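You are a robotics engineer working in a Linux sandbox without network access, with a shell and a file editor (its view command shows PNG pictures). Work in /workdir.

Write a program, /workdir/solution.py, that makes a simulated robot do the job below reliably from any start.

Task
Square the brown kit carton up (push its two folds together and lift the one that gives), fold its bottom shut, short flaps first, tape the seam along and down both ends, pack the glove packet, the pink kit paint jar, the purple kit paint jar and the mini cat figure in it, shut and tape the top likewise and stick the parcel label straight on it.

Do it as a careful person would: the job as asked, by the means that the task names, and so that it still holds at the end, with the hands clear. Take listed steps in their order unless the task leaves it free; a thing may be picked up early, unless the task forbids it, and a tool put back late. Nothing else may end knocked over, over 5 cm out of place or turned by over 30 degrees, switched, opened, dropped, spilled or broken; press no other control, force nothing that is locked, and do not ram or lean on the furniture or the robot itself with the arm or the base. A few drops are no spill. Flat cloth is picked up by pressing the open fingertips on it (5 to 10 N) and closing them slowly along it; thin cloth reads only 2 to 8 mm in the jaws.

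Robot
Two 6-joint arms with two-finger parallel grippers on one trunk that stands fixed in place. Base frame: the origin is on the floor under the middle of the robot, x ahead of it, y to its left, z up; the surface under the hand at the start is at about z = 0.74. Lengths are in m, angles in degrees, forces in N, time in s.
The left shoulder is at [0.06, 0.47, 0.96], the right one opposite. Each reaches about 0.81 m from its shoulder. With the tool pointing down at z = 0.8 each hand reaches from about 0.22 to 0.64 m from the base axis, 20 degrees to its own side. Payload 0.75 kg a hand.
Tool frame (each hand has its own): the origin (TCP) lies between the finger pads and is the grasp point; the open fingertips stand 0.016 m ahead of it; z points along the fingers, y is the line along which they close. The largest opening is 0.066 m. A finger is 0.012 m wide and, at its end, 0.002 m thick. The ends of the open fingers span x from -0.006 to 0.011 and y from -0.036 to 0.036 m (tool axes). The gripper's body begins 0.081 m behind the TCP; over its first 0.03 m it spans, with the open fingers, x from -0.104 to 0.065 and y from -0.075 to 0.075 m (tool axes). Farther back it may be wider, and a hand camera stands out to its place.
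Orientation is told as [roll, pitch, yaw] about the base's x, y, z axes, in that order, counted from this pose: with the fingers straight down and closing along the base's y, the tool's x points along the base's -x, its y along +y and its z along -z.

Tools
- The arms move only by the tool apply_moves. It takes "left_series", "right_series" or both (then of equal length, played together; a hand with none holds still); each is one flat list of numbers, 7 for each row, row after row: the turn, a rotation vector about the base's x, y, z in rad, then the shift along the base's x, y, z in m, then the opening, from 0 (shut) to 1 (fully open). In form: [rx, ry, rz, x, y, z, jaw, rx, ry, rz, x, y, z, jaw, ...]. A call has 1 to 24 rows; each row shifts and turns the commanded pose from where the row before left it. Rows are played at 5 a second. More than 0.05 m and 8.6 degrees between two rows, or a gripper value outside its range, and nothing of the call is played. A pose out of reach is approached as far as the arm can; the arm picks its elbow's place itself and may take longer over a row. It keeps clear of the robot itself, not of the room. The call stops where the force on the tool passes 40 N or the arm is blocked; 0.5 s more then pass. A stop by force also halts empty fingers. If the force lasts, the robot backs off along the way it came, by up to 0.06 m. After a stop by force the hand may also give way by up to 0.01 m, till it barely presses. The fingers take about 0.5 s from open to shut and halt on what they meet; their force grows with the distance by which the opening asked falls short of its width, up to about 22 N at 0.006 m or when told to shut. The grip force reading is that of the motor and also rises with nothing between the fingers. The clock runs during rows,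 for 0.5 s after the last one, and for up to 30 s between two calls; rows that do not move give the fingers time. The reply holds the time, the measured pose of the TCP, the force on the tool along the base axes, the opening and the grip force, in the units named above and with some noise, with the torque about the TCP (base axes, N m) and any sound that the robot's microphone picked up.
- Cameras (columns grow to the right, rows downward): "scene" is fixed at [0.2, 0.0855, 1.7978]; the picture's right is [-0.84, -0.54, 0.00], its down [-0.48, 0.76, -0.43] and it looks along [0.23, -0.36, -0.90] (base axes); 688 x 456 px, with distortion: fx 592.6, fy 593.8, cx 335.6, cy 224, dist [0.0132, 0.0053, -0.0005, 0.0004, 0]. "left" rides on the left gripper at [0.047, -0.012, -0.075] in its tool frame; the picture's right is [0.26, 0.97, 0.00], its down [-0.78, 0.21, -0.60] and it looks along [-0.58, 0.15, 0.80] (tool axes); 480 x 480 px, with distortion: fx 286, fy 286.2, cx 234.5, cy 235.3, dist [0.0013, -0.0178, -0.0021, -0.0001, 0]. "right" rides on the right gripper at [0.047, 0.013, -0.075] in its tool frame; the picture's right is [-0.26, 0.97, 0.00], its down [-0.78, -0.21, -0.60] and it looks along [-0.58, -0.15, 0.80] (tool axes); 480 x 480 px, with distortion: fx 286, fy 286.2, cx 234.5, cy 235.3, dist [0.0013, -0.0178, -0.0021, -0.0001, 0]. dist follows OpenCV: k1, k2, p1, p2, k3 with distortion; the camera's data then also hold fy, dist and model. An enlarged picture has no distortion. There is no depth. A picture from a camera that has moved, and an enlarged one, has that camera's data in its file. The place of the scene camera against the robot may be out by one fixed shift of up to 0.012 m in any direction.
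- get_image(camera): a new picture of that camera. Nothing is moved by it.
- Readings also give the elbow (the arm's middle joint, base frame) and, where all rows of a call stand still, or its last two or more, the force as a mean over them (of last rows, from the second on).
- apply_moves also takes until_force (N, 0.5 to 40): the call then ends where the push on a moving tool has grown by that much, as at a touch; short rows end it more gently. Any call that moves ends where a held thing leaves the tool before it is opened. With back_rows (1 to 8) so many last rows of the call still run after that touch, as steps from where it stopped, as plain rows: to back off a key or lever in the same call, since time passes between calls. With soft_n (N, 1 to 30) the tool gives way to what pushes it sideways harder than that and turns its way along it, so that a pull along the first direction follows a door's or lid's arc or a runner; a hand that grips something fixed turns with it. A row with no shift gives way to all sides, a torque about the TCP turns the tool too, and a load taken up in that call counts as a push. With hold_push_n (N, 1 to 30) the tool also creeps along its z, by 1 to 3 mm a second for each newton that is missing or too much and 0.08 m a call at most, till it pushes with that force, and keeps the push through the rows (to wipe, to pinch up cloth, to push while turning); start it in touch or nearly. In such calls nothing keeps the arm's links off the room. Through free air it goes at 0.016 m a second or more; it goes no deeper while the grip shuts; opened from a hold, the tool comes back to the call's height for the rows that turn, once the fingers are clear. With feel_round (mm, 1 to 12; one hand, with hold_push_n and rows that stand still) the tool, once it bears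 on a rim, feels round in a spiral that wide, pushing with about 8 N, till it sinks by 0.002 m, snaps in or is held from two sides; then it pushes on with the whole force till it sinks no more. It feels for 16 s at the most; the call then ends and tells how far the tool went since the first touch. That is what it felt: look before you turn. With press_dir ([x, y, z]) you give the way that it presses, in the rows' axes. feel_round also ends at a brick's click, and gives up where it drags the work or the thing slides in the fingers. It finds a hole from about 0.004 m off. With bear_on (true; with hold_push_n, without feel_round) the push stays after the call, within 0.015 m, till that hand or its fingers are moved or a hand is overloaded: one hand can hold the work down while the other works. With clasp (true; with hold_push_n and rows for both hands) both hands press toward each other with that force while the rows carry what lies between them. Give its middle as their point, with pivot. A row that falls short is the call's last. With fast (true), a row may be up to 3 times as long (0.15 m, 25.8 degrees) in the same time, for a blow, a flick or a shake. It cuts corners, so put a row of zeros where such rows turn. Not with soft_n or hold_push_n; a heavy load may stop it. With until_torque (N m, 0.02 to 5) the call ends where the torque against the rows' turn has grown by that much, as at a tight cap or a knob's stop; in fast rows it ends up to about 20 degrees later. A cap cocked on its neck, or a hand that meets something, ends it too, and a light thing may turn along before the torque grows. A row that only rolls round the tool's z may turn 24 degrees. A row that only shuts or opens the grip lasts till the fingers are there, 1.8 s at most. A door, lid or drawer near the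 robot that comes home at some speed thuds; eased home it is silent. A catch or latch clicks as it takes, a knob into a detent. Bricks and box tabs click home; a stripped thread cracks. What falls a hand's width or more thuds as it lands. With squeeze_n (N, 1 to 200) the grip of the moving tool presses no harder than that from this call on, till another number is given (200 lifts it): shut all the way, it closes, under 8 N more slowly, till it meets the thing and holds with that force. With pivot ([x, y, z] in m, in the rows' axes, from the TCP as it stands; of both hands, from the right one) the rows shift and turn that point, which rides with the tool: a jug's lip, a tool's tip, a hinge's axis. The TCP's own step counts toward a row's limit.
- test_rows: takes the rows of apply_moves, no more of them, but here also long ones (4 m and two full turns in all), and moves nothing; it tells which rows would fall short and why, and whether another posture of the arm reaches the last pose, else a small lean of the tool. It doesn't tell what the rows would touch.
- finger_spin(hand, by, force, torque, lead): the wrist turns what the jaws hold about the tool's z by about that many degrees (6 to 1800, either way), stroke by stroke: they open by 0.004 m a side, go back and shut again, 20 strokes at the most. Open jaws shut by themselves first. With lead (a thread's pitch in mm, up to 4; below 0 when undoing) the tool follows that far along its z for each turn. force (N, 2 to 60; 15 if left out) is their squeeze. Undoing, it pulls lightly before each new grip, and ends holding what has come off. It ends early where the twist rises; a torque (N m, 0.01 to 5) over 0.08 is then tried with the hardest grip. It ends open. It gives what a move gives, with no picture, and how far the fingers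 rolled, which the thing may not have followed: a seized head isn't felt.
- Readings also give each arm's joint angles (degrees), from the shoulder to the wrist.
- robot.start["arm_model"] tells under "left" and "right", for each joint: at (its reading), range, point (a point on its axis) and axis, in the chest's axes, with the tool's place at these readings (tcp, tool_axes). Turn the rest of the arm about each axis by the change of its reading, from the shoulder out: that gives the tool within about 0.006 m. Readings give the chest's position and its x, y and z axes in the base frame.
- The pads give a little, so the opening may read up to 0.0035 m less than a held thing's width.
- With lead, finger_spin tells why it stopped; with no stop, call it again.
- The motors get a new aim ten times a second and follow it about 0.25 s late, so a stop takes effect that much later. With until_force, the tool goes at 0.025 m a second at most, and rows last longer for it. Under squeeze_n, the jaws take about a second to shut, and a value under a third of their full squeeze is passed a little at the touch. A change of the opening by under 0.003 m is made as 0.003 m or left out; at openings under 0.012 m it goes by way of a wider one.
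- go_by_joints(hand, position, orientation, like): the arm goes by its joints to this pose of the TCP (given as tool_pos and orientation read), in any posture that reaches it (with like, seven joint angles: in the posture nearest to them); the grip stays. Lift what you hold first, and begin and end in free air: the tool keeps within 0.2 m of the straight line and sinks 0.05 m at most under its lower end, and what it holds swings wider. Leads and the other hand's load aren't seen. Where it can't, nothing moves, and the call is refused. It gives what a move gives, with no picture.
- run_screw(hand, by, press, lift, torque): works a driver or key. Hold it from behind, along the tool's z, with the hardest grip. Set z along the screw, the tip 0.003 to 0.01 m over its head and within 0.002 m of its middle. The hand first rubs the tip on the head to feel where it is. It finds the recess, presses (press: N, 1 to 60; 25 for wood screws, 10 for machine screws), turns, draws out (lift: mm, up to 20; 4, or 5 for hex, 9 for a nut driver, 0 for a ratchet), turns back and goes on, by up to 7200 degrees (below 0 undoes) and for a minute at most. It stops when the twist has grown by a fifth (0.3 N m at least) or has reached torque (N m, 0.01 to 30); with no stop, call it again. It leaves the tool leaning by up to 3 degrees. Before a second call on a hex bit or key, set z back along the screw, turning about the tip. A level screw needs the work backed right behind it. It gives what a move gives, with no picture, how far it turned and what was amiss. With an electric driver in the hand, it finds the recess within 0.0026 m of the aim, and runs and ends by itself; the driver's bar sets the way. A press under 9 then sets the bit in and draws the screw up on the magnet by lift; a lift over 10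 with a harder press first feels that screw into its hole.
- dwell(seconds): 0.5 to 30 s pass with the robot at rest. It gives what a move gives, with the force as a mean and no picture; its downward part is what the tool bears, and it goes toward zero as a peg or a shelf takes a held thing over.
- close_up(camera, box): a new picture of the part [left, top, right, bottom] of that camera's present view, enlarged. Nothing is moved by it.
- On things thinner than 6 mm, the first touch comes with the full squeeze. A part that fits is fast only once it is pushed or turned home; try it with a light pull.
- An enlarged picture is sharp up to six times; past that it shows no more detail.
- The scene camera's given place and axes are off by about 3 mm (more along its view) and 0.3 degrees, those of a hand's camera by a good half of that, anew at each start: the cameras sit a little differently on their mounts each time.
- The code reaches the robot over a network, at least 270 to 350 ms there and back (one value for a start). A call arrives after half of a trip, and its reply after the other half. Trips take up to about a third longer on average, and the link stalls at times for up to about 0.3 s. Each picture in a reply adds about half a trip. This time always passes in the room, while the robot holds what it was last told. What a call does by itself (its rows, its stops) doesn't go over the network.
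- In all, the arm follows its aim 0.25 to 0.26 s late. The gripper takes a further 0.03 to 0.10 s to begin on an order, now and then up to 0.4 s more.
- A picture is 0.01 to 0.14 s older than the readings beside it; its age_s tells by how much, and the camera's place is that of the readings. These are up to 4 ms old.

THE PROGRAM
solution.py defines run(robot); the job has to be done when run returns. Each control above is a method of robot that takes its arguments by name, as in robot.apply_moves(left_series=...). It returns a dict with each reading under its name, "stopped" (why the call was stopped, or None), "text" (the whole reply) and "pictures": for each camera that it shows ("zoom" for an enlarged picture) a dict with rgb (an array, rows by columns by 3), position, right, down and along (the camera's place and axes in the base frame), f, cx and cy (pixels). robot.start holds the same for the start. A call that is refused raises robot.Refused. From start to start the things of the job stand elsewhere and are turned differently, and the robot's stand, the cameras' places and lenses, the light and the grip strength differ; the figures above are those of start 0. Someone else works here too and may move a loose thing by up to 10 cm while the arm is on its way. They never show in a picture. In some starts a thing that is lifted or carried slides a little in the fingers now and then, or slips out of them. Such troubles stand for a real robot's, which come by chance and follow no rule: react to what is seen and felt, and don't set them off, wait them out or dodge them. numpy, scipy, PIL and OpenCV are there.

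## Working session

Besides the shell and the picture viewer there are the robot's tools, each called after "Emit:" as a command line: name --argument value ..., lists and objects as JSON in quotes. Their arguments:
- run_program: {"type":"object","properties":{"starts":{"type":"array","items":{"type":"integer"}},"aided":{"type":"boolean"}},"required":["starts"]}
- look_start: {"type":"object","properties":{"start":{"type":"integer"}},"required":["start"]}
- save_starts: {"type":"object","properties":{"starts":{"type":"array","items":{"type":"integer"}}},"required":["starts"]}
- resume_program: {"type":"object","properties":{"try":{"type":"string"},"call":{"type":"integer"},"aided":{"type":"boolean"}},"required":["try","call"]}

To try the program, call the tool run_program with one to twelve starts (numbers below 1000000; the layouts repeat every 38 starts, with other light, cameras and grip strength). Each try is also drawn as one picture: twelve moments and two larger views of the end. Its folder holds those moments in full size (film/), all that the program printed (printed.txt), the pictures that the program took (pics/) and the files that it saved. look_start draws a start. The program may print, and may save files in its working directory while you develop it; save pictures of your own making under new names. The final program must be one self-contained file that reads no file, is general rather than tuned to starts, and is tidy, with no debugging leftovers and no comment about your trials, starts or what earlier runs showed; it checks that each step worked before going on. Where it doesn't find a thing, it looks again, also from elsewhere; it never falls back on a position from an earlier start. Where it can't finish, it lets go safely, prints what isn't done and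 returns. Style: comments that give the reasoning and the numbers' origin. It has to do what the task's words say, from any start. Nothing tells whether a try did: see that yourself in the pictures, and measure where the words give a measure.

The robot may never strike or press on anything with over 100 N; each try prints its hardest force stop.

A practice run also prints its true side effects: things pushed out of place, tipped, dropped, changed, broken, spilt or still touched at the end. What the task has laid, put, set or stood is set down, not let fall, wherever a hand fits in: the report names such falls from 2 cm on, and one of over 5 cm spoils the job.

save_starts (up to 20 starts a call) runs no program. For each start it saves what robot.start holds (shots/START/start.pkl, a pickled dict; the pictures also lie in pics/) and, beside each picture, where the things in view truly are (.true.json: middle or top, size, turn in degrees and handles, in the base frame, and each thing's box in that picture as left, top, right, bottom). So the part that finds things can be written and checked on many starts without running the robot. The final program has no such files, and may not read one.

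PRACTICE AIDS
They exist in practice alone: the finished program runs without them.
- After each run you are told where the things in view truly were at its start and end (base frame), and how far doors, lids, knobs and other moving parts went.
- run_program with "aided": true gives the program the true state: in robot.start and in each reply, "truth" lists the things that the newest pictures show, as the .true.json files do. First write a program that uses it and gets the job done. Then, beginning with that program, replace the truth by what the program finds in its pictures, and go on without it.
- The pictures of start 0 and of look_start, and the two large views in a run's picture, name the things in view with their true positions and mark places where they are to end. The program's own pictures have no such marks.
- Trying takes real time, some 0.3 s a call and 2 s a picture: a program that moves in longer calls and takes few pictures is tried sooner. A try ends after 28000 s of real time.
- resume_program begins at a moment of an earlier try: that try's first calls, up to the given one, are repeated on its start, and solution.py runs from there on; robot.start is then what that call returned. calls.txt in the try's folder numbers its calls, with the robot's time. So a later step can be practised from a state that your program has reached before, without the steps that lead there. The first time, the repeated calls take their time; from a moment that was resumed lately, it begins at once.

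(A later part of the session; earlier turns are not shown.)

```bash
cd /workdir && cat src/i_tape.py src/j_open.py src/x_dev.py exp/aid.py dev/mk.py
```

```text
# ---------------------------------------------------------------- taping
# The gun's frame lies in the middle of its roll: x points to its head, and z is up as it lies
# on the table. Its measures are from close-ups. The fingers lean toward the handle's end, so
# that a longer part of their pads bears on it and the gun doesn't droop.

ROLLER, ROLLER_RADIUS = vec(0.105, -0.06, 0), 0.012
GUN_HOLD = tool((-0.085, -0.0245, -0.008), X * sin(31) - Z * cos(31), Y)
RING = np.array([[cos(a), sin(a), 0] for a in range(0, 360, 12)])
GUN_POINTS = np.vstack([ring + z * Z for z in (-0.029, 0, 0.029) for ring in (0.054 * RING, ROLLER + 0.012 * RING[::3])]
                       + [np.linspace((-0.06, y, z), (-0.187, y, z), 10) for y in (-0.035, -0.012) for z in (-0.015, 0.015)]
                       + [np.linspace((0.04, -0.01, z), (0.094, -0.033, z), 5) for z in (-0.029, 0.029)])
# The faces that the tape runs over: where the roller's axle is at their upper edge or middle,
# the way along it, and the outward normal.
END, TOP = LENGTH / 2 + BOARD + ROLLER_RADIUS, BOARD + ROLLER_RADIUS
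FAR_END, SEAM, NEAR_END = (-END * X, Z, -X), (TOP * Z, X, Z), (END * X, Z, X)


class Taper(Packer):
    def over_gun(self, frame, rises):
        """Joint angles over the grip on the lying gun. The wrist is nearly straight there, and would
        whirl on an upright line, so its joints are kept still and the tool tips a little instead."""
        T = frame @ GUN_HOLD
        q = self.right.joints_for(T)
        if q is None:
            raise Trouble('the tape gun is out of reach')
        miss = lambda arm, rise: self.right.true_pose(np.r_[arm, q[3:]])[:3, 3] - T[:3, 3] - rise * Z
        return [np.r_[least_squares(miss, q[:3], args=(rise,)).x, q[3:]] for rise in rises]

    def take_gun(self):
        down = self.over_gun(self.things[GUN][0], np.linspace(0.08, 0, 9))
        self.travel('right', self.right.true_pose(down[0]), self.around([GUN]), 0.05)
        self.settle('right')
        self.play({'right': down})
        self.grip('right', 0.028, rest=1)
        self.grip('right', 0, rest=3, squeeze_n=200)
        self.things.pop(GUN)
        self.right.load = at(inv(GUN_HOLD), GUN_POINTS)
        self.play({'right': down[::-1]})

    def return_gun(self):
        down = self.over_gun(self.gun_home, np.r_[0.08, 0.06, 0.04, 0.03, 0.02, np.linspace(0.014, -0.002, 5)])
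        self.travel('right', self.right.true_pose(down[0]), self.around())
        self.settle('right')
        self.play({'right': down})
        self.grip('right', 0.05, rest=2)
        self.right.load = np.zeros((0, 3))
        self.things[GUN] = self.gun_home, GUN_SIZE
        self.play({'right': down[3::-1]})

    def hold_seam(self):
        """Presses both long flaps shut near their near end, with one finger on each."""
        box, axes = self.box, self.box.frame[:3, :3]

        def tips(angle):
            return box.on_flap('left', angle, 0.058, -0.06), box.on_flap('right', angle, 0.058, 0.06)

        def place(lean, sign, angle, rise=0.0):
            return fingers(np.mean(tips(angle), 0) + rise * Z, -axes @ (Z + X * tan(lean)), sign * axes @ Y)

        way = self.best('left', lambda *way: [place(*way, 50, 0.03), place(*way, 90)],
                        product((30, 40, 46), (1, -1)), self.around(SIDES), 0.05)
        self.travel('left', place(*way, 50, 0.03), self.around(), 0.064)
        self.settle('left')
        for angle, rise in ((53, 0), (65, 0), (78, 0), (90, 0), (90, -0.015)):
            self.move({'left': place(*way, angle, rise)}, speed=0.05, jaws={'left': norm(np.subtract(*tips(angle))) - 0.002})
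        box.flaps.update(left=90, right=90)

    def gun_on(self, face, along, slope, off=0.0):
        """The tool's pose with the roller that far along a face and off it; slope is the angle by
        which the handle rises from the direction of the near end."""
        origin, way, out = face
        handle = X * cos(slope) + Z * sin(slope)
        R = np.column_stack([-handle, np.cross(handle, Y), Y])
        return self.box.frame @ pose(origin + way * along + out * off - R @ ROLLER, R) @ GUN_HOLD

    def roll(self, face, along, slope, off):
        """Goes there, makes up for the lag along the face and gives the sounds that were heard."""
        self.heard.clear()
        T = self.gun_on(face, along, slope, off)
        self.move({'right': shifted(T, self.extra)}, speed=0.06)
        self.short = at(T @ inv(GUN_HOLD), ROLLER) - at(self.right.tcp @ inv(GUN_HOLD), ROLLER)
        out = self.box.frame[:3, :3] @ face[2]
        self.extra = self.extra + 0.6 * (self.short - out * (out @ self.short) * (off < 0.015))
        self.extra *= min(1, 0.02 / max(norm(self.extra), 1e-9))
        return list(self.heard)

    def slope_for(self, face, span, slopes):
        """The first of these slopes at which the arm takes the gun over that span with ease."""
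        def ease(slope):
            ends = [self.right.joints_for(self.gun_on(face, along, slope)) for along in span]
            return min(-1 if q is None else min(slack('right', q + self.right.zero), 0.05) for q in ends)

        slope = max(slopes, key=ease)
        if ease(slope) < 0.005:
            raise Trouble('the tape gun cannot reach the seam')
        return slope

    def bring_gun(self, face, along, slope):
        self.extra = np.zeros(3)
        self.travel('right', self.gun_on(face, along, slope, 0.025), self.around())
        self.settle('right')

    def stroke(self, face, span, slope, press):
        """Rolls along a span and yields each sound with the place where it was heard. The tape rips
        once for each 2 cm that stick, and snaps where it starts anew after a gap."""
        for along in np.linspace(*span, int(abs(span[1] - span[0]) / 0.009) + 2):
            for sound in self.roll(face, along, slope, -press):
                yield along, sound

    def tape_up(self, face, slope):
        """Tapes an end from below: two lengths on the wall, and a third rip round its edge."""
        for attempt in range(4):
            low, rips = -0.023 - 0.006 * attempt, 0
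            self.roll(face, low, slope, 0.018)
            for along, sound in self.stroke(face, (low, 0.013 + 0.004 * attempt), slope, 0.036 + 0.004 * attempt):
                rips = rips + 1 if sound == 'rip' else 0
                if rips == 3:
                    return
            self.roll(face, 0.01, slope, 0.018)
        raise Trouble('the tape does not stick to the end of the carton')

    def tape_down(self, slope):
        """Takes the strip on down the near end and tells whether it stuck for two lengths. This
        push can slide the carton, so it grows only till the tape is heard."""
        self.roll(NEAR_END, 0.04, slope, 0.022)
        sounds = self.roll(NEAR_END, -0.01, slope, 0.02)
        for press in (0, 0.009, 0.018, 0.027, 0.036):
            sounds += self.roll(NEAR_END, -0.01, slope, -press)
            if sounds:
                break
        for along in (-0.019, -0.027, -0.035, -0.043):
            if len(sounds) < 2:
                press = min(press + 0.009, 0.036)
                sounds += self.roll(NEAR_END, along, slope, -press)
        # A roller that has slipped on to the top rips too, but it can't sink.
        return sounds == ['rip', 'rip'] and self.short[2] > -0.009

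    def tape_seam(self, span, slope, press):
        """Goes back and presses harder from where the tape snapped or stayed silent."""
        for attempt in range(4):
            good = span[0]
            self.roll(SEAM, span[0], slope, 0.022)
            for along, sound in self.stroke(SEAM, span, slope, press + 0.005 * attempt):
                if along > good + 0.05 or sound == 'snap' and (along > span[0] or not attempt):
                    break
                good = along
            else:
                along = span[1]
            self.roll(SEAM, along, slope, 0.022)
            if along == span[1] and good > along - 0.04:
                return
            span = max(good - 0.03, -0.082), span[1]
        raise Trouble('the tape does not stick to the seam')

    def tape(self):
        """Tapes up the far end, along the seam and down the near end. The wrist can't turn the gun
        all that way, so there are two strips, which overlap by 3 cm. The gun yields in the jaws
        by up to 6 degrees, which is 2 cm at the roller, so the tape's way is checked by ear."""
        first = self.slope_for(FAR_END, (-0.03, 0.05), (140, 132, 124, 116))
        last = self.slope_for(NEAR_END, (-0.03, 0.03), (22, 29, 36))
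        self.bring_gun(FAR_END, -0.023, first)
        self.tape_up(FAR_END, first)
        self.roll(FAR_END, 0.015, first, 0.0)
        self.roll(FAR_END, 0.05, first - 8, -0.01)
        slope = self.slope_for(SEAM, (-0.09, 0), (100, 108))
        self.tape_seam((-0.08, 0.005), slope, 0.015)
        # The blade cuts once the roller is 9 cm from the last place where the tape sticks.
        self.roll(SEAM, -0.05, slope + 5, 0.11)
        # The tape now holds the flaps, so the left hand can leave the seam to the gun.
        self.shift('left', 0.05 * Z)
        self.travel('left', HOME['left'], self.around())
        slope = self.slope_for(SEAM, (-0.02, 0.13), (45, 38, 52))
        self.bring_gun(SEAM, -0.015, slope)
        self.pin([vec(x, -0.058, BOARD) for x in (0.03, 0.06)], (20, 35, 45), range(0, 360, 45), SIDES,
                 [self.gun_on(SEAM, x, slope) for x in (-0.02, 0.05, 0.12)] + [self.gun_on(NEAR_END, -0.02, last)])
        self.tape_seam((-0.015, 0.118), slope, 0.031)
        if not self.tape_down(last):
            self.roll(NEAR_END, 0.01, last, 0.022)
            self.tape_up(NEAR_END, last)
        self.roll(NEAR_END, 0.0, last, 0.02)
        self.roll(NEAR_END, 0.12, last + 10, 0.025)
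        self.shift('left', 0.06 * Z)
# ---------------------------------------------------------------- squaring the carton up
# Pushed from both folds the flat carton only tilts, so its lower layer is held down. The long flap
# below juts out 3.5 mm beyond the short one above, and the left fingertip presses on that ledge.
# The right hand pushes the other fold toward the first and lifts it. The creases spring back by
# over 50 degrees, so it goes on to where they end, at 135 degrees.

LEDGE = vec(0.12, -FLAT_HALF + 0.0015, BOARD)
SWING = (2, 8, 15, 24, 34, 45, 58, 72, 86, 100, 112, 122, 130, 138)
FLAT_POINTS = border(0, FLAT_LENGTH, -FLAT_HALF, FLAT_HALF, 0.01, -0.001, 0.012)


class Opener(Packer):
    def on_ledge(self, frame, lean, aside, sign, out=0.0, rise=0.0):
        """The left tool, leaning away from the upper layer, with its leading corner on the ledge."""
        way = rot(Z, -aside)
        corner = LEDGE + vec(0, -out, rise) + way @ vec(0.005 * np.sign(aside), 0.002 * cos(lean), 0.002 * sin(lean))
        return frame @ fingers(corner, way @ Y * sin(lean) - Z * cos(lean), sign * Z)

    def under_wall(self, tube, lean, aside, sign, angle, radius=0.133, rise=0.0):
        """The open right tool with its lower fingertip under the flap at the fold that gives. It is
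        in line with the ledge, so that its push doesn't turn the carton."""
        z = tube.frame[:3, :3] @ rot(Z, aside) @ (-X * sin(lean) - Z * cos(lean))
        T = fingers(tube.on_wall(angle, radius, -0.1) + rise * Z, z, sign * Z)
        return shifted(T, sign * T[:3, 1] * (OPENING / 2 + 0.002))

    def plan_opening(self, tube):
        """The room left by the best way for both hands, and the ways."""
        boxes = self.around(tube.names)
        pins = list(product((44, 38), (20, 0, 30, 40), (1, -1)))
        room, pin = self.rate('left', [[self.on_ledge(tube.frame, *way, 0.015, 0.04), self.on_ledge(tube.frame, *way, 0, 0.012)]
                                       for way in pins], boxes, enough=0.012)
        lifts = list(product((52, 44, 36), (0, 15, -15), (1, -1)))
        paths = [[self.under_wall(tube, *way, 0, 0.17, 0.014)] + [self.under_wall(tube, *way, angle) for angle in (45, 90, 138)]
                 for way in lifts]
        more, lift = self.rate('right', paths, boxes, OPENING, enough=0.012) if room > 0 else (-1, None)
        return (min(room, more), pins[pin], lifts[lift]) if more > 0 else (-1, None, None)

    def opening_place(self):
        """Where both hands can work and the carton can swing over without touching anything."""
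        things, places = self.around(Tube.names), []
        for x, y, yaw in product(np.arange(0.32, 0.39, 0.012), np.arange(-0.19, -0.07, 0.015), range(-115, -69, 7)):
            frame = standing(x, y, TABLE, yaw) @ pose(-LEDGE * vec(1, 1, 0))
            swept = np.vstack([FLAT_POINTS] + [np.linspace((-k, -FLAT_HALF, k), (-k, FLAT_HALF, k), 14) for k in (0.04, 0.075, 0.11)])
            room = min(gap(at(frame, swept), things) - 0.01, at(frame, (FLAT_LENGTH, -0.1, 0))[0] - self.front - 0.005, 0.02)
            turn = abs(wrap(yaw - heading(self.box.frame[:3, 0])))
            places.append((room - 1e-4 * turn - 0.01 * abs(y + 0.13), frame))
        best = (-1, None)
        for score, frame in sorted(places, key=lambda place: -place[0]):
            if score > best[0]:
                best = max(best, (score + 2 * (min(self.plan_opening(Tube(frame))[0], 0.011) - 0.011), frame), key=lambda place: place[0])
        return best[1]
import pickle,warnings,base64,itertools
TOPCLASS=[c for c in list(globals().values()) if isinstance(c,type) and issubclass(c,Body)][-1]
warnings.simplefilter('ignore')
V=vec
KEEP=('things','gun_home','extra','eye','label','places')
def r3(v,n=3): return np.round(np.asarray(v,float),n).tolist() if n else np.round(v).astype(int).tolist()
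def log(*a):
    with open('log.txt','a') as f: print(*a,file=f)
def rpy(p,o): return pose(p,Rotation.from_euler('xyz',o,degrees=True).as_matrix()@DOWN)
class Bot(TOPCLASS):
    def __init__(s,robot,state=None):
        s.n=0; s.truth={}; s.mem={}; TOPCLASS.__init__(s,robot)
        if state:
            for h in HANDS:
                s.arms[h].__dict__.update(state['arms'][h])
                if s.arms[h].base.shape!=(4,4): s.arms[h].base=np.eye(4)
                s.arms[h].__dict__.setdefault('load',np.zeros((0,3)))
            s.n,s.truth,s.mem=state['n'],state['truth'],state['mem']; s.__dict__.update(state.get('own',{}))
            if 'box' in state: s.box=Box(None); s.box.__dict__.update(state['box'])
        else: s.mem['cam']={k:v for k,v in robot.start['pictures']['scene'].items() if k!='rgb'}
        s.note(robot.start)
    def watch(s):
        log(s.n,'L',r3(s.left.lag*1e3,0),'R',r3(s.right.lag*1e3,0),' '.join(f"{''.join(w[0] for w in k.split()[:2])}={t['now']:.0f}" for k,t in sorted(s.truth.items()) if 'now' in t and t['n']==s.n and (s.mem.get('end','bottom') in k or k=='left wall')))
    def rate(s,*a,**k):
        s.found=TOPCLASS.rate(s,*a,**k); return s.found
    def best(s,side,make,*a,**k):
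        o=TOPCLASS.best(s,side,make,*a,**k); log(s.n,'best',side,o,r3(s.found[0]),r3(s.arms[side].joints_for(make(*o)[0]),0)); return o
    def trace(s,*a,**k):
        s.tr=True; r=TOPCLASS.trace(s,*a,**k); s.tr=False; return r
    def move(s,*a,**k):
        r=TOPCLASS.move(s,*a,**k)
        if getattr(s,'tr',0) and s.mem.get('verbose',1): s.watch()
        return r
    def jump(s,side,q):
        r=TOPCLASS.jump(s,side,q); log(s.n,'jump',side,r3(q,0),r); return r
    def usecal(s):
        for h in HANDS: s.arms[h].__dict__.update(CAL[h])
    def note(s,r):
        seen=set()
        for t in r.get('truth',[]):
            k=t['name'].replace('brown kit carton ','')
            if 'jar' in k:
                c=[j for j in (k,k+'2') if j not in seen]; d=lambda j:norm(V(*s.truth[j]['centre'])-t['centre']) if j in s.truth else 0.04
                k=min(c,key=d)
            seen.add(k); s.truth[k]=dict(t,n=s.n)
    def ck(s,name):
        pickle.dump(dict(arms={h:s.arms[h].__dict__ for h in HANDS},n=s.n,truth=s.truth,mem=s.mem,own={k:v for k,v in s.__dict__.items() if k in KEEP},**(dict(box=s.box.__dict__) if s.box else {})),open(f'ck_{name}.pkl','wb')); log('CK',name,s.n)
    def call(s,name,**k):
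        r=Body.call(s,name,**k); s.n+=1; s.note(r); s.last=r
        extra=[l for l in r['text'].split('\n') if l and not l.startswith(('left_','right_','chest','t:','taken')) and 'joints allow' not in l and 'of its own' not in l and 'so far' not in l and 'heard' not in l and l!=r['stopped']]
        if extra or r['stopped']: log(s.n,name,'!!',r['stopped'],extra)
        for c,p in (r.get('pictures') or {}).items():
            pickle.dump(dict(pic=p,cam=k.get('camera'),q={h:s.arms[h].q for h in HANDS},w={h:s.arms[h].width for h in HANDS},read={h:s.arms[h].read_pose for h in HANDS},truth=r.get('truth'),tag=getattr(s,'tag','')),open(f'shot_{s.n:03d}.pkl','wb'))
        return r
    def say(s,tag,hands=HANDS):
        for h in hands:
            a=s.arms[h]; log(s.n,tag,h[0],r3(a.tcp[:3,3]),'lag',r3(a.lag*1e3,0),r3(np.degrees(turn_between(a.goal,a.tcp)),0),'F',r3(a.force,0),'w',a.width,'q',r3(a.q,0))
    def angles(s,tag=''):
        log(s.n,tag,' '.join(f"{''.join(w[0] for w in k.split()[:2]) if 'flap' in k else k.split()[0]}={t['now']:.1f}" for k,t in sorted(s.truth.items()) if 'now' in t and t['n']==s.n),[(t['centre'],t['yaw'],t['tilt']) for k,t in s.truth.items() if k=='brown kit carton' and t['n']==s.n])
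    def pic(s,cam): return s.call('get_image',camera=cam)['pictures'][cam]
    def zoom(s,cam,box): return s.call('close_up',camera=cam,box=[int(b) for b in box])['pictures']['zoom']
    def look(s,P,r=0.2):
        c=s.mem['cam']; d=np.array(P)-c['position']; z=d@c['along']; u=c['cx']+c['f']*(d@c['right'])/z; v=c['cy']+c['f']*(d@c['down'])/z; k=c['f']*r/z
        return s.zoom('scene',[max(0,u-k*1.3),max(0,v-k),min(687,u+k*1.3),min(455,v+k)])
    def go(s,h,T,jaw=None,**k): return s.move({h:T},jaws=None if jaw is None else {h:jaw},**k)
    def by(s,h,d,**k): return s.go(h,shifted(s.arms[h].goal,d),**k)
    def jgo(s,jaws=None,**T):
        q={h:s.arms[h].joints_for(t) if t.shape==(4,4) else t for h,t in T.items()}
        for h in q: assert q[h] is not None,(h,T[h])
        for h in q: s.swing(h,[q[h]],jaws=jaws)
    def touch(s,h,step=0.004,n=10,d=-Z):
        a=s.arms[h]; l0=a.lag@d
        for i in range(n):
            s.by(h,d*step)
            if l0-a.lag@d>0.0065: break
        s.say('touch',[h]); s.by(h,-d*(l0-a.lag@d-0.003))
def view_pose(h,c,target,up):
    sg=1 if h=='right' else -1
    al=unit([-0.58,-0.15*sg,0.80]); ri=unit([-0.26*sg,0.97,0]); ri=unit(ri-al*(al@ri)); dn=np.cross(al,ri)
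    a=unit(np.array(target,float)-c); d=unit(np.array(up,float)-a*(a@np.array(up,float))); r=np.cross(d,a)
    R=np.column_stack([r,d,a])@np.column_stack([ri,dn,al]).T
    return pose(np.array(c)-R@V(0.047,0.013*sg,-0.075),R)
def gun_frame(c,yaw):
    R=rot(Z,yaw); return pose(V(c[0],c[1],0.769)+R@V(0.0365,0.009,0),R)
def gun_at(roller,s,phi):
    s=unit(s); h=s*cos(phi)+Z*sin(phi); w=np.cross(Z,s)
    R=np.column_stack([-h,np.cross(w,-h),w]); return pose(np.array(roller)-R@ROLLER,R)
def true_box(b):
    """x: left wall->right wall, y: toward the front wall, z: bottom->top; origin: middle of the body"""
    N={'brown kit carton':('centre',(0,0.07675,0))}
    for w,p in (('front',(0,0.075)),('back',(0,-0.075)),('left',(-0.11,0)),('right',(0.11,0))):
        h=0.051 if w in ('front','back') else 0.047
        N[w+' top flap']=('pivot',(*p,h)); N[w+' bottom flap']=('pivot',(*p,-h))
        if w!='front': N[w+' wall']=('centre',(p[0]*1.016,p[1]*1.023,0))
    A,B=zip(*[(v[1],b.truth[k][v[0]]) for k,v in N.items() if k in b.truth and b.truth[k]['n']==b.n]); A,B=np.array(A),np.array(B)
    R=Rotation.align_vectors(B-B.mean(0),A-A.mean(0))[0].as_matrix()
    return pose(B.mean(0)-R@A.mean(0),R)
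def hand(tip,z,y,c=(0.003,0,0.016)):
    T=tool(tip,z,y); return shifted(T,-T[:3,:3]@V(*c))
def sbox(b,tag=''):
    B=true_box(b); log(b.n,tag,'box',r3(B[:3,3]),'x',r3(B[:3,0],2),'z',r3(B[:3,2],2)); return B
def flap_tip(b,name,th,r=0.06,along=0,out=0.0):
    """point on the outer face of a flap that stands up, at angle th"""
    t=b.truth[name]; a=unit(V(*t['axis'])*V(1,1,0)); inward=np.cross(a,Z)
    return V(*t['pivot'])+a*along+r*(Z*cos(th)+inward*sin(th))+(0.0035+out)*(Z*sin(th)-inward*cos(th))
GRIP=tool(V(-0.085,-0.0245,-0.008),X*sin(31)-Z*cos(31),Y)
def take_gun(b):
    t=b.truth['red tape gun']; G=gun_frame(t['centre'],t['yaw'])@GRIP
    b.jgo(right=shifted(G,0.13*Z),jaws=dict(right=0.05)); b.go('right',shifted(G,0.06*Z)); b.settle('right'); b.go('right',G,speed=0.06); b.grip('right',0,rest=3,squeeze_n=200); b.say('gun',['right']); b.by('right',0.15*Z)
def gun_err(b,tag=''):
    t=b.truth['red tape gun']; P=b.right.tcp@inv(GRIP)
    log(b.n,tag,'gun err(gun frame)',r3(1e3*(at(inv(P),V(*t['centre']))+V(0.0365,0.009,0)),0),'handle',r3(1e3*at(inv(P),V(*t['handles'][0])),0),t['n']==b.n,'lag',r3(b.right.lag*1e3,0),r3(np.degrees(turn_between(b.right.goal,b.right.tcp)),0),'w',b.right.width)
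def lean(tip,h,a,yh,K=np.eye(4),c=(0.003,0,0.016)):
    R=K[:3,:3]; z=-(Z*cos(a)+rot(Z,h)@X*sin(a)); return hand(tip,R@z,R@rot(Z,yh)@X,c)
DRY=False
def true_rim(b,name='front bottom flap',side='left'):
    if DRY: return pose(V(0.41,-0.16,0.917),rot(Z,155))
    t=b.truth[name]; a=unit(V(*t['axis'])*V(1,1,0)); inward=np.cross(a,Z); y=inward if side=='left' else -inward
    if t['n']!=b.n: log('stale',name,t['n'],b.n)
    return pose(V(*t['pivot'])+0.075*inward,np.column_stack([np.cross(y,Z),y,Z]))
P=itertools.product
def rim2(b,dry,end='bottom'):
    if DRY: return dry
    g={w:b.truth[f'{w} {end} flap'] for w in ('front','back','left','right') if b.truth.get(f'{w} {end} flap',{}).get('n')==b.n}
    def inward(w): return np.cross(unit(V(*g[w]['axis'])*V(1,1,0)),Z)
    c=[(V(*g[u]['pivot'])+V(*g[w]['pivot']))/2+Z*dz for u,w,dz in (('front','back',0),('left','right',0.004)) if u in g and w in g]
    if not c: c=[V(*g[w]['pivot'])+inward(w)*(0.075 if w in ('front','back') else 0.11)+Z*(0 if w in ('front','back') else 0.004) for w in g]
    L=[w for w in ('front','back') if w in g]
    x=np.cross(inward(L[0]),Z) if L else inward(list(g)[0])
    if x[1]-x[0]<0: x=-x
    K=pose(np.mean(c,0),rot(Z,heading(x))); log('rim',r3(K[:3,3]),round(heading(x)),list(g)); return K
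def Wf(b):
    def W(tag): log(tag,'L',r3(b.left.lag*1e3,0),'R',r3(b.right.lag*1e3,0)); b.angles()
    return W
def flapF(b,name):
    t=b.truth[name]; a=unit(V(*t['axis'])); p=V(*t['pivot']); z=V(*t['centre'])-p; z=rot(a,2.6)@unit(z-a*(a@z))
    return pose(p,np.column_stack([a,np.cross(z,a),z]))
def rel(b,h,name):
    if not DRY: log('   tip on',name,r3(at(inv(flapF(b,name))@b.arms[h].tcp,V(0.003,0,0.016))*1e3,0),'F',r3(b.arms[h].force,0))
def gun_points():
    a=np.linspace(0,360,28,endpoint=False); ring=np.column_stack([cos(a),sin(a),0*a])
    P_=[ring*0.054+Z*w for w in (-0.029,0,0.029)]+[ROLLER+ring[::3]*0.012+Z*w for w in (-0.029,0,0.029)]
    P_+=[np.linspace((-0.06,v,w),(-0.187,v,w),10) for v in (-0.035,-0.012) for w in (-0.015,0.015)]
    P_+=[np.linspace((0.04,-0.01,w),(0.094,-0.033,w),5) for w in (-0.029,0.029)]
    return np.vstack(P_)
class Aid(Bot):
    def tthing(s,name):
        J=sorted([t for k,t in s.truth.items() if 'jar' in k],key=lambda t:t['centre'][1])
        if name in (PINK,PURPLE):
            t=J[name==PURPLE] if name not in s.things else min(J,key=lambda t:norm(V(*t['centre'])-s.things[name][0][:3,3])+(s.n-t['n'])*1e-3)
        else: t=s.truth[{PACKET:'glove packet',CAT:'mini cat figure'}[name]]
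        return pose(t['centre'],rot(Z,t['yaw'])),SIZES[name]
    def tsurvey(s):
        s.things={}
        for n in SIZES: s.things[n]=s.tthing(n)
        F=s.truth['label feeder']; s.things[FEEDER]=pose(F['centre'],rot(Z,F['yaw']))@pose((0,-0.012,0)),(0.12,0.145,0.077)
        t=s.truth['red tape gun']; s.gun_home=gun_frame(t['centre'],t['yaw']); s.things[GUN]=s.gun_home,GUN_SIZE
    def find_box(s):
        if DRY: return
        K=s.box.frame; s.look(K[:3,3],0.22); T=true_box(s); x=T[:3,0]*np.sign(T[:3,0]@K[:3,0])
        s.box.frame=pose((T[0,3],T[1,3],K[2,3]),rot(Z,heading(x))); log(s.n,'box',r3(T[:3,3]),round(heading(x),1),'off',r3(1e3*(T[:2,3]-K[:2,3]),0),round(wrap(heading(x)-heading(K[:3,0])),1)); s.angles()
    def check_place(s,side,name):
        s.pic(side); old=s.things[name][0]; s.things[name]=s.tthing(name); return norm(old[:3,3]-s.things[name][0][:3,3])
    def inbox(s):
        log(s.n,'in box',[(k[:5],r3(1e3*at(inv(s.box.frame),V(*t['centre'])),0),round(wrap(t['yaw']-heading(s.box.frame[:3,0]),180)),t['tilt']) for k,t in s.truth.items() if ('jar' in k or 'cat' in k or 'glove' in k) and t['n']==s.n])
    def grip(s,side,width,**k):
        r=Bot.grip(s,side,width,**k)
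        if DRY and width==0: s.arms[side].width=getattr(s,'dw',0)
        log(s.n,'grip',side,r3(width),'->',s.arms[side].width,'lag',r3(s.arms[side].lag*1e3,0)); return r
    def plan_carry(s,side,name,*a):
        s.dw=SIZES[name][1]; r=Bot.plan_carry(s,side,name,*a)
        log(s.n,'plan',name,r3(r[0]),*([] if r[0]<0 else [r3(r[3][:3,3]),'lean',round(np.degrees(np.arccos(-r[1][2,2]))),r3(s.arms[side].joints_for(r[1]),0),r3(s.arms[side].joints_for(r[2]),0)])); return r
    def roll(s,face,along,slope,off):
        r=Bot.roll(s,face,along,slope,off)
        if DRY: s.dn=getattr(s,'dn',0)+1; return ['rip']
        t=s.truth['red tape gun']; G=s.right.tcp@inv(GUN_HOLD); K=inv(s.box.frame)
        c=at(inv(G),V(*t['centre']))+V(0.0365,0.009,0); h=at(inv(G),V(*t['handles'][0])); h0=V(-0.13,-0.026,0)
        log(s.n,r3([along*1e3,slope,off*1e3],0),re.findall('heard:.*',s.last['text']),'rol',r3(1e3*at(K@G,ROLLER),0),'true',r3(1e3*at(K@G,ROLLER+c+(c-(h-h0))*0.8),0),'ex',r3(K[:3,:3]@s.extra*1e3,0),'lag',r3(K[:3,:3]@s.right.lag*1e3,0)); return r
    def travel(s,side,*a,**k):
        r=Bot.travel(s,side,*a,**k)
        if side=='right' and len(s.right.load)>100 and not DRY: s.pic('scene')
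        return r
"""mk.py exp/file.py [run_dir ckname]: builds solution.py from src/[a-w]*.py + the dev helpers + an experiment"""
import sys,pickle,base64,glob
src=''.join(open(f).read() for f in sorted(glob.glob('src/[a-w]_*.py')))+open('src/x_dev.py').read()+'\nSTATE=None\n'
if len(sys.argv)>2:
    d=glob.glob(f'runs/{sys.argv[2]}*')[0]
    st=pickle.load(open(f'{d}/ck_{sys.argv[3]}.pkl','rb'))
    src+=f'STATE=pickle.loads(base64.b64decode({base64.b64encode(pickle.dumps(st))!r}))\n'
    print('resume',d,'call',st['n'])
import os
src+='CAL=pickle.loads(base64.b64decode(%r))\n'%base64.b64encode(open('dev/cal35.pkl','rb').read())
open('solution.py','w').write(src+open('exp/aid.py').read()+open(sys.argv[1]).read())
```

```bash
cd /workdir && for e in e13 e14 e15 e35 e36 e37 e41 e42 e44; do echo "### $e"; cat exp/$e.py; done; echo; echo "### plan.py"; cat dev/plan.py; echo "### db.py"; cat dev/db.py; echo "### data.py"; cat dev/data.py dev/lib.py dev/last.sh
```

```text
### e13
def run(robot):
    b=Bot(robot,STATE); b.usecal()
    yaw=-90; e=rot(Z,yaw)@X; t=np.cross(Z,e); O=V(0.474,-0.105,TABLE)-0.11*e; C=O+0.185*e
    def P(a,z,c=0): return O+a*e+z*Z+c*t
    def W(tag): b.say(tag,['right']); log('    ',r3(b.left.force,0),r3(b.left.lag*1e3,0),r3(b.left.tcp[:3,3]-L[:3,3],4)); b.angles()
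    def hand(tip,z,y,c):
        T=tool(tip,z,y); return shifted(T,-T[:3,:3]@V(*c))
    L=hand(P(0.12,0.0,-0.127),-Z+0.36*e+0.25*t,t,(0.008,0,0.016)); R=hand(P(0.385,0.0,-0.012),-Z-0.25*e,-t,(0.008,0,0.016))
    b.jump('left',shifted(L,0.06*Z-0.012*t)); b.jump('right',shifted(R,0.1*Z)); b.grip('left',0)
    b.move({'left':shifted(L,0.007*Z-0.012*t),'right':shifted(R,0.012*Z)}); b.settle(*HANDS); b.say('settled')
    b.by('left',t*0.018,speed=0.02); W('edge'); b.pic('left')
    b.by('left',-Z*0.018,speed=0.03); W('pin'); b.touch('right'); b.pic('left'); b.ck('pin')
    b.by('right',-e*0.010,speed=0.03); W('push')
    for a in range(5):
        ok=b.by('right',Z*0.007-e*0.004,speed=0.03); W(f'a{a}'); b.ck(f'a{a}')
    b.look(C)
### e14
def run(robot):
    b=Bot(robot,STATE)
    yaw=-88; e=rot(Z,yaw)@X; t=np.cross(Z,e); O=V(0.487,-0.108,TABLE)-0.11*e; C=O+0.185*e
    def W(tag): b.angles(tag+str(r3(b.right.lag*1e3,0))+str(r3(b.right.force,0)))
    def hand(tip,z,y,c):
        T=tool(tip,z,y); return shifted(T,-T[:3,:3]@V(*c))
    def R(th,out=0): 
        n=e*sin(th)-Z*cos(th)
        return hand(O+0.22*e+0.0035*Z+0.13*(e*cos(th)+Z*sin(th))+(0.0035+out)*n+0.01*t,-Z-0.3*e,-e,(0.003,0,0.016))
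    b.go('right',shifted(R(60,0.02),0.05*Z+0.02*e),jaw=0); b.go('right',R(60,0.015))
    def to(*ths):
        b.go('right',[R(th) for th in ths],speed=0.07); W(f'th{ths[-1]}')
    to(70,80,90); to(100,110,120); to(130); to(110,100,90,80,70); b.look(C); to(80,90,100,110,120,130,140); to(120,100,90,80,70); to(80,90,100,110,120,130,140,150); b.look(C); to(130,110,100,90,80,70)
    b.ck('sq'); b.look(C); b.pic('scene')
### e15
def run(robot):
    b=Bot(robot,STATE)
    def W(tag): b.say(tag,['right']); b.angles(); return sbox(b)
    b.look((0.45,-0.05,0.8),0.3); B=sbox(b)
    if B[2,3]<0.8: B=pose(V(0.503,-0.049,0.823),np.column_stack([rot(Z,-96)@X,-Z,rot(Z,-6)@X]))
    e,f,t=B[:3,:3].T
    b.by('left',V(-0.03,0,0.05)); b.by('left',V(0,0.1,0.15)); b.jgo(left=tool((0.3,0.3,1.0),-Z,Y))
    b.by('right',V(-0.02,-0.08,0.12))
    tip=V(0.435,-0.052,0.905)
    G=hand(tip,t-0.5*e,-Z); log([r3(q,0) for q in postures('right',G)])
    b.right.aim=V(63,36,113,-133,66,68); b.jump('right',shifted(G,-0.07*t+0.12*Z)); b.grip('right',0.045); b.go('right',shifted(G,-0.07*t)); b.settle('right'); b.go('right',G); b.settle('right'); b.grip('right',0,rest=3); W('pinch'); b.ck('pinch')
    H=inv(B)@G
    B1=shifted(B,V(-0.08,-0.15,0.12))
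    B2=pose(V(0.40,-0.2,0.93),np.column_stack([-Y,-X,-Z]))
    b.go('right',B1@H); W('up'); b.look(B1[:3,3],0.3); b.go('right',B2@H); W('vertical'); b.look(B2[:3,3],0.3); b.ck('air')
    b.by('right',-Z*0.064,speed=0.04); W('down'); b.grip('right',0.04,rest=3); W('open'); b.by('right',Z*0.07+V(0,-0.03,0)); W('away'); b.look(B2[:3,3],0.3); b.ck('stand')
### e35
def run(robot):
    b=Bot(robot,STATE); C=V(0.39,-0.1,0.9); W=Wf(b); a=b.right
    D=0.078
    def hold(B,side,p,sg,off=0):
        out=SIDES[side][0]
        return B@fingers(out*(WIDTH/2+BOARD+off),-out*cos(p)-Z*sin(p),sg*X)
    def where(z,dry):
        if DRY: return dry
        b.look(C,0.25); T=true_box(b); x=T[:3,0]*np.sign(-T[0,0]); B=pose((T[0,3],T[1,3],z),rot(Z,heading(x))); log('where',r3(B[:3,3]),round(heading(x)),'zdir',r3(T[:3,2],2),r3(T[2,3])); return B
    B0=where(0.917-D,pose((0.435,-0.06,0.917-D),rot(Z,168))); B1=pose((0.39,-0.14,0.917-D),rot(Z,178)); sg={'left':1,'right':-1}; SQ=-0.015
    b.move({s:[hold(B0,s,35,sg[s],0.02),hold(B0,s,35,sg[s],SQ),hold(B1,s,35,sg[s],SQ),hold(B1,s,35,sg[s],0.03)] for s in HANDS},speed=0.05); b.watch()
    B0=where(0.917-D,B1); PI=12
    b.move({s:hold(B0,s,PI,sg[s],0.012) for s in HANDS},jaws=dict(left=0.06,right=0.06)); b.settle(*HANDS)
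    SQ=-0.018
    b.move({s:hold(B0,s,PI,sg[s],SQ) for s in HANDS},speed=0.04); b.watch(); b.ck('clasp')
    mid=pose((0.40,-0.13,0.92),rot(Z,178)); B1=pose((0.39,-0.12,0.8455-0.102+D),rot(Z,178)@rot(Y,180))
    S=[(shifted(B0,0.02*Z),PI)]+[(mid@pose(R=rot(Y,f)),PI*cos(f)) for f in range(0,181,15)]+[(shifted(B1,0.02*Z),-PI),(B1,-PI)]
    for i,j in ((0,2),(2,5),(5,8),(8,11),(11,14),(14,15),(15,16)):
        b.move({s:[hold(B,s,p,sg[s],SQ) for B,p in S[i:j]] for s in HANDS},speed=0.08,turn=25); b.watch()
        if not DRY:
            T=true_box(b); e=inv(S[j-1][0])@T; log('   box in plan',r3(e[:3,3]*1e3,0),r3(e[:3,0],2),r3(e[:3,2],2))
        if i in (2,5,11): b.look(C,0.25)
    b.move({s:hold(shifted(B1,-0.005*Z),s,-PI,sg[s],SQ) for s in HANDS},speed=0.03); b.watch()
    b.move({s:hold(B1,s,-PI,sg[s],0.03) for s in HANDS},speed=0.04); where(0.8455,B1); b.angles(); b.ck('upright')
### e36
def run(robot):
    b=Bot(robot,STATE); a=b.left
    b.look(V(0.5,0.1,0.8),0.3)
    t=b.truth['parcel label']; log(t); log(b.truth['label feeder'])
    K=rim2(b,pose((0.435,-0.06,0.917),rot(Z,168))); b.box=Box(K); b.box.flaps.update(near=90,far=90,left=90,right=90)
    d=rot(Z,t['yaw']+90)@X; E=V(*t['centre'])-0.057*d
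    F=b.truth['label feeder']
    obs=[(pose(F['centre'],rot(Z,F['yaw'])),F['size'])]+[(pose(u['centre'],rot(Z,u['yaw'])),u['size']) for k,u in b.truth.items() if 'jar' in k or 'cat' in k or 'glove' in k]
    log([(k,u['centre']) for k,u in b.truth.items() if 'jar' in k or 'cat' in k or 'glove' in k])
    def path(tilt,yaw,sg):
        z=rot(Z,yaw)@d*cos(tilt)-Z*sin(tilt)
        T=fingers(E+0.016*d,z,sg*Z); return [shifted(T,-0.05*z),T]
    o=b.best('left',path,P((20,30),(0,),(1,-1)),obs+b.box.parts(),0.02)
    A,T=path(*o)
    b.travel('left',A,obs+b.box.parts(),0.025); b.settle('left'); b.pic('left')
    b.go('left',T,speed=0.04); b.settle('left'); b.say('at',['left']); b.pic('left'); b.look(E,0.08); b.ck('prelabel')
    b.grip('left',0,rest=3); b.pic('left'); b.say('shut',['left']); log(b.truth['parcel label'])
    for k in range(3):
        b.by('left',-0.02*d+0.02*Z,speed=0.04); b.say('peel',['left']); b.look(E,0.1); log(b.truth['parcel label'])
    b.by('left',0.08*Z); b.pic('left'); b.look(a.tcp[:3,3]+0.04*d,0.1); log(b.truth['parcel label']); b.say('up',['left']); b.ck('label')
### e37
def run(robot):
    b=Bot(robot,STATE); a=b.left
    K=pose((0.403,-0.095,0.917),rot(Z,153)); R=K[:3,:3]; b.box=Box(K); b.box.flaps.update(near=90,far=90,left=90,right=90)
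    top=BOARD; y=-0.037; far=V(-0.057,y,top)
    def lab(tag,pic=True):
        b.look(at(K,(0,y,0)),0.11); t=b.truth['parcel label']; log(tag,'label',r3(1e3*at(inv(K),V(*t['centre'])),0),t['yaw'],t['tilt'],t['foot_top_z'],'L',r3(R.T@b.left.lag*1e3,0),'R',r3(R.T@b.right.lag*1e3,0))
    def L(a,tilt,r=0.096,up=0,back=0): return K@fingers(far+V(r*cos(a)+back,0,r*sin(a)+0.003+up),-X*cos(tilt)-Z*sin(tilt),Z)
    def Rt(x,yy,lean,aside,turn,off=0): return K@fingers((x,yy,top+off),-(Z+Y*tan(lean)-X*tan(aside)),rot(Z,turn)@X)
    b.travel('left',L(32,20,up=0.04),b.around(),0); b.settle('left'); lab('above')
    b.go('left',L(32,20,0.094),speed=0.04); lab('touch')
    b.move({'left':[L(20,22,0.095),L(10,24),L(1,26)]},speed=0.03); lab('laid')
    o=b.best('right',lambda *o:[Rt(-0.02,y,*o,0.03),Rt(-0.02,y,*o)],P((10,25,35),(0,15,30),range(0,360,45)),b.around(HANDS),0)
    b.travel('right',Rt(-0.02,y,*o,0.03),b.around(),0); b.settle('right'); b.go('right',Rt(-0.02,y,*o,-0.008),speed=0.04); lab('press'); b.ck('pressed')
    b.grip('left',0.012,rest=2); lab('open')
    b.go('left',L(1,26,up=0.007,back=0.012),speed=0.02); lab('back1')
    b.go('left',L(1,26,up=0.007,back=0.03),speed=0.02); lab('back2')
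    b.go('left',L(1,26,up=0.03,back=0.09)); lab('back3')
    b.go('right',Rt(-0.02,y,*o,0.01),speed=0.04); b.go('right',Rt(0.045,y,*o,0.02)); lab('off'); b.go('right',Rt(0.045,y,*o,-0.008),speed=0.04); b.go('right',Rt(0.045,y,*o,0.05)); b.by('right',-0.1*Y); lab('end'); log(b.truth['parcel label']); b.ck('stuck')
### e41
def run(robot):
    b=Aid(robot,STATE)
    b.move({'right':shifted(b.right.goal,0.03*Z)})
    b.pin([vec(x,-0.079,0.002) for x in (0,0.02)],(30,),(0,180),['left']); b.say('pin')
    b.fold_short({'right':'far'},last=152); b.find_box(); b.fold_short({'right':'near'},last=152); b.find_box(); b.inbox(); b.shift('left',0.08*Z); b.ck('shorts')
    b.fold_long(); b.find_box(); b.ck('long')
    b.take_gun(); b.hold_seam(); b.find_box(); b.ck('held')
### e42
def run(robot):
    b=Aid(robot,STATE)
    try: b.tape()
    except Trouble as e: log('TROUBLE',e)
    log(b.heard); b.ck('taped'); b.find_box()
    b.return_gun(); b.shift("left",0.06*Z); K=b.box.frame
    b.travel('left',view_pose('left',at(K,(0.22,-0.06,0.08)),at(K,(0.11,0,0.02)),-Z),b.around(),0.066); b.pic('left');b.ck('free')
### e44
def run(robot):
    b=Aid(robot,STATE)
    for h in HANDS+HANDS:
        if norm(b.arms[h].goal[:3,3]-HOME[h][:3,3])>0.001: b.jump(h,ik(h,HOME[h]))
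    b.tag='wide'; b.pic('scene')
    for c,r in (((0.45,-0.23,0.74),0.25),((0.45,0.17,0.77),0.22)):
        b.tag='zoom'
        try: b.look(c,r)
        except Exception as e: log('zoom',e)
    for h in HANDS:
        for e,t,r in SURVEY[h]:
            b.travel(h,b.aim_camera(h,e,(*t,TABLE),r),[]); b.tag='survey'; b.pic(h)
        b.travel(h,HOME[h],[])
    b.ck('survey')
    try: b.tsurvey()
    except KeyError as e: log('no truth',e); return
    for name in SIZES:
        frame=b.things[name][0]
        for h in HANDS:
            P_=[shifted(frame@pose(R=rot(Z,y))@tool(HOLDS[name][0]*Z,rot(Y,l)@-Z,Y),0.085*Z) for l in (0,20,-20,35,-35) for y in (0,180)]
            P_=[T for T in P_ if b.rate(h,[[T]],b.around())[0]>0.012]
            if P_: break
        else: log('no hover',name); continue
        b.travel(h,P_[0],b.around()); b.tag='hover '+name; b.pic(h); b.shift(h,0.04*Z)
        if h=='right': b.travel(h,HOME[h],b.around())
        elif name==CAT or b.things[list(SIZES)[min(3,list(SIZES).index(name)+1)]][0][1,3]<0.05: b.travel(h,HOME[h],b.around())
    b.travel('right',b.right.true_pose(b.over_gun(b.gun_home,[0.09])[0]),b.around()); b.tag='hover gun'; b.pic('right')
    b.travel('right',HOME['right'],b.around()); b.tag='wide'; b.pic('scene')

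### plan.py
"""kinematic stand-in: Dry(start) has the true layout and perfect arms"""
exec(open('/workdir/dev/lib.py').read())
import sys,traceback,copy
DB=pickle.load(open('/workdir/dev/db.pkl','rb')); FRICTION[:]=0; SAG[:]=0
class Fake:
    class Refused(Exception): pass
    def __init__(s,start):
        s.start=pickle.load(open(f'/workdir/shots/{start}/start.pkl','rb')); s.rd=dict(s.start); s.n=s.rows=0; s.cmd={}; s.hold=0.002
        for h in HANDS: s.put(h,HOME[h]); s.start.update({k:v for k,v in s.rd.items() if k!='pictures'})
    def put(s,h,T):
        q=ik(h,T); s.cmd[h]=T
        if q is not None: s.rd[h+'_joint angles']=list(np.insert(q,2,0))
        s.rd[h+'_tool_pos']=list(T[:3,3]); s.rd[h+'_orientation']=Rotation.from_matrix(T[:3,:3]@DOWN.T).as_euler('xyz',degrees=True)
    def reply(s): s.n+=1; return dict(s.rd,text='',stopped=None,pictures={})
    def apply_moves(s,left_series=None,right_series=None,**k):
        s.rows+=len(left_series or right_series)//7
        for h,r in (('left',left_series),('right',right_series)):
            if r:
                T=s.cmd[h]
                for row in np.reshape(r,(-1,7)): T=pose(T[:3,3]+row[3:6],Rotation.from_rotvec(row[:3]).as_matrix()@T[:3,:3])
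                s.put(h,T); s.rd[h+'_grip_width']=max(row[6]*0.066,s.hold if 'squeeze_n' in k or s.rd[h+'_grip_width']==s.hold else 0)
        return s.reply()
    def __getattr__(s,n): return lambda **k:s.reply()
class Dry(TOPCLASS):
    def __init__(s,start):
        F=Fake(start); st=pickle.load(open(f'/workdir/shots/{start}/start.pkl','rb')); R=copy.copy(F.start)
        s.mk=None; F.start=st; TOPCLASS.__init__(s,F)
        for h in HANDS: s.arms[h].read(F.rd); s.arms[h].restart()
        d=DB[start]; s.places=dict(d['places']); s.box=Tube(d['flat']); s.front,s.left_edge=d['edges'] or (0.25,0.42)
        s.places.setdefault(LEAFLET,standing(0.68,-0.25,TABLE,0)); s.places.setdefault(GUN,standing(0.52,-0.64,0.769,5)); s.notes=[]; s.start=start
    def check_place(s,side,name): return np.eye(4)
    def find_box(s,*a,**k): return True
    def find_again(s,name): raise Trouble('find again '+name)
    def rate(s,*a,**k): s.found=TOPCLASS.rate(s,*a,**k); return s.found
    def best(s,side,make,*a,**k):
        o=TOPCLASS.best(s,side,make,*a,**k); s.notes.append(f"{sys._getframe(1).f_code.co_name[:6]}.{side[0]}{s.found[0]*1e3:.0f}"); s.way=o; return o
    def pick(s,side,name,T):
        s.robot.hold=SIZES[name][1]; s.notes.append(f"{side[0]}:{name[:3]}{np.degrees(np.arccos(min(1,-T[2,2]))):.0f}"); return TOPCLASS.pick(s,side,name,T)
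    def release(s,*a): s.robot.hold=0.002; return TOPCLASS.release(s,*a)
def each(f,starts=None):
    from multiprocessing import Pool
    global _f; _f=f
    with Pool(2) as p:
        for line in p.imap(_one,starts or [int(a) for a in sys.argv[1:]] or range(38)): print(line,flush=True)
def _one(start):
    b=Dry(start); t0=time.time()
    try: r=_f(b) or ''
    except Trouble as e: r=f'TROUBLE {e} in '+'>'.join(f.name for f in traceback.extract_tb(e.__traceback__)[2:])
    return f"{start} {' '.join(b.notes)} {r} [{b.robot.n} calls {b.robot.rows} rows {time.time()-t0:.0f}s]"
### db.py
"""db.py: true layouts of all starts seen so far -> dev/db.pkl"""
__name__='x'; exec(open('/workdir/dev/layouts.py').read())
EDGES=pickle.load(open('/workdir/dev/edges.pkl','rb')) if os.path.exists('/workdir/dev/edges.pkl') else {}
EDGES.update({1:(.272,.42),4:(.224,.464),8:(.276,.364),12:(.268,.416),15:(.272,.416),16:(.18,.516),21:(.224,.464),24:(.272,.364),29:(.224,.464),30:(.228,.368),32:(.224,.368),35:(.272,.524)})
LEAF={1:(.732,-.183,-8),12:(.709,-.249,-1),16:(.659,-.1,-7),21:(.718,-.248,3),35:(.717,-.172,0)}
DB={}
for s in range(38):
    L=things(s); extra={}
    for d in sorted(glob.glob('/workdir/runs/*_start*')):
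        if int(d.split('start')[1])%38==s and int(os.path.basename(d)[:3])>=79:
            for f in sorted(glob.glob(d+'/shot_*.pkl'))[:15]:
                L+=pickle.load(open(f,'rb'))['truth'] or []
            for f in glob.glob(d+'/ck_survey.pkl'):
                o=pickle.load(open(f,'rb'))['own']
                if 'front' in o: EDGES[s]=o['front'],o['left_edge']; extra=o['places']
    T={}; jars={}
    for t in L:
        if 'jar' in t['name']: jars.setdefault(tuple(np.round(t['centre'],2)),t)
        else: T.setdefault(t['name'],t)
    F=lambda t,z=None:pose(t['centre'] if z is None else (*t['centre'][:2],z),rot(Z,t['yaw']))
    P_={PACKET:F(T['glove packet']),CAT:F(T['mini cat figure']),FEEDER:F(T['parcel label'])}
    for n,t in zip((PINK,PURPLE),jars.values()): P_[n]=pose(t['centre'])
    if 'red tape gun' in T: P_[GUN]=F(T['red tape gun'])@pose((0.0365,0.009,0))
    if 'leaflet' in T: P_[LEAFLET]=F(T['leaflet'],TABLE)@pose(R=rot(Z,90))@pose((-0.0965,0,0))
    elif s in LEAF: P_[LEAFLET]=standing(*LEAF[s][:2],TABLE,LEAF[s][2])
    elif LEAFLET in extra: P_[LEAFLET]=extra[LEAFLET]
    k=[n for n in ('brown kit carton','brown kit carton inside') if n in T]; e=rot(Z,T[k[0]]['yaw'])@X
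    c=V(*T['brown kit carton']['centre']) if 'brown kit carton' in T else V(*T['brown kit carton left wall']['centre'])+0.035*e
    DB[s]=dict(places=P_,flat=pose(V(c[0],c[1],TABLE)-0.11*e,rot(Z,heading(e))),edges=EDGES.get(s))
    print(s,EDGES.get(s),'feeder',r3(P_[FEEDER][:2,3],2),'flat',r3(DB[s]['flat'][:2,3],2),round(heading(e)),*[(n[:4],r3(P_[n][:2,3],2),round(heading(P_[n][:3,0]))) for n in (GUN,LEAFLET) if n in P_],len(jars))
pickle.dump(DB,open('/workdir/dev/db.pkl','wb'))
### data.py
import glob,json,os,time
def shots(run): return [pickle.load(open(f,'rb')) for f in sorted(glob.glob(f'/workdir/runs/{run}/shot_*.pkl'))]
def mont(ims,cols,w,out='/workdir/v/a.png'):
    ims=[cv2.resize(np.clip(i,0,255).astype(np.uint8),(w,int(i.shape[0]*w/i.shape[1])),interpolation=cv2.INTER_AREA) for i in ims]
    ims=[np.dstack([i]*3) if i.ndim==2 else i for i in ims]
    rows=[ims[k:k+cols] for k in range(0,len(ims),cols)]; o=[]
    for r in rows:
        R_=np.zeros((max(i.shape[0] for i in r),cols*w,3),np.uint8)
        for k,i in enumerate(r): R_[:i.shape[0],k*w:(k+1)*w]=i
        o.append(R_)
    cv2.imwrite(out,np.vstack(o)[...,::-1])
def load(run):
    """Eyes with the views of a survey run, the truth, the shots"""
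    start=int(run.split('start')[1]); st=pickle.load(open(f'/workdir/shots/{start}/start.pkl','rb')) if start<38 else None
    class R: pass
    R.start=st; b=Eyes(R); S=shots(run); T={}
    for s in S:
        for t in s['truth'] or []: T[t['name']+(str(t['centre']) if 'jar' in t['name'] else '')]=t
    def view(s):
        for h in HANDS: b.arms[h].q=s['q'][h]; b.arms[h].width=s['w'][h]
        v=b.view(s['pic'],s['cam'] if s['cam'] in HANDS else None); v.tag=s['tag']; return v
    return b,view,S,T
RUNS=[os.path.basename(d) for d in sorted(glob.glob('/workdir/runs/079_*'),key=lambda d:int(d.split('start')[1]))]
def calibrated(run):
    b,view,S,T=load(run); c=pickle.load(open(f'/workdir/runs/{run}/cal.pkl','rb'))
    for h in HANDS: b.arms[h].__dict__.update(c['arms'][h])
    b.__dict__.update(c['own']); F={}
    for k,t in T.items():
        if 'centre' in t and 'yaw' in t: F[k]=c['gauge']@pose(t['centre'],rot(Z,t['yaw']))
    return b,[view(s) for s in S],F
def rect(v,K,z,half,n=160,im=None):
    a=np.linspace(-half,half,n); x,y=np.meshgrid(a,-a); P_=at(K,np.stack([x,y,0*x+z],-1)); c,w=v.look_up(v.rgb if im is None else im,P_)
    return c*(0.4+0.6*(w[...,None] if c.ndim==3 else w)),w.mean()
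import glob as _g
for _f in sorted(_g.glob('/workdir/src/[a-x]_*.py')): exec(compile(open(_f).read(),_f,'exec'))
np.set_printoptions(precision=3,suppress=True,linewidth=170)
exec(open('/workdir/dev/data.py').read())
#!/bin/bash
# last.sh cols width [from] : log + montage of the newest run's own pictures
d=$(ls -d runs/* | sort | tail -1); echo $d; cat $d/log.txt | cut -c1-260 | tail -${LINES_:-60}
f=$(ls $d/pics/*.png | grep -v /000_ | tail -n ${3:-12}); [ -n "$f" ] && python3 dev/mont.py v/a.png $1 $2 $f
```

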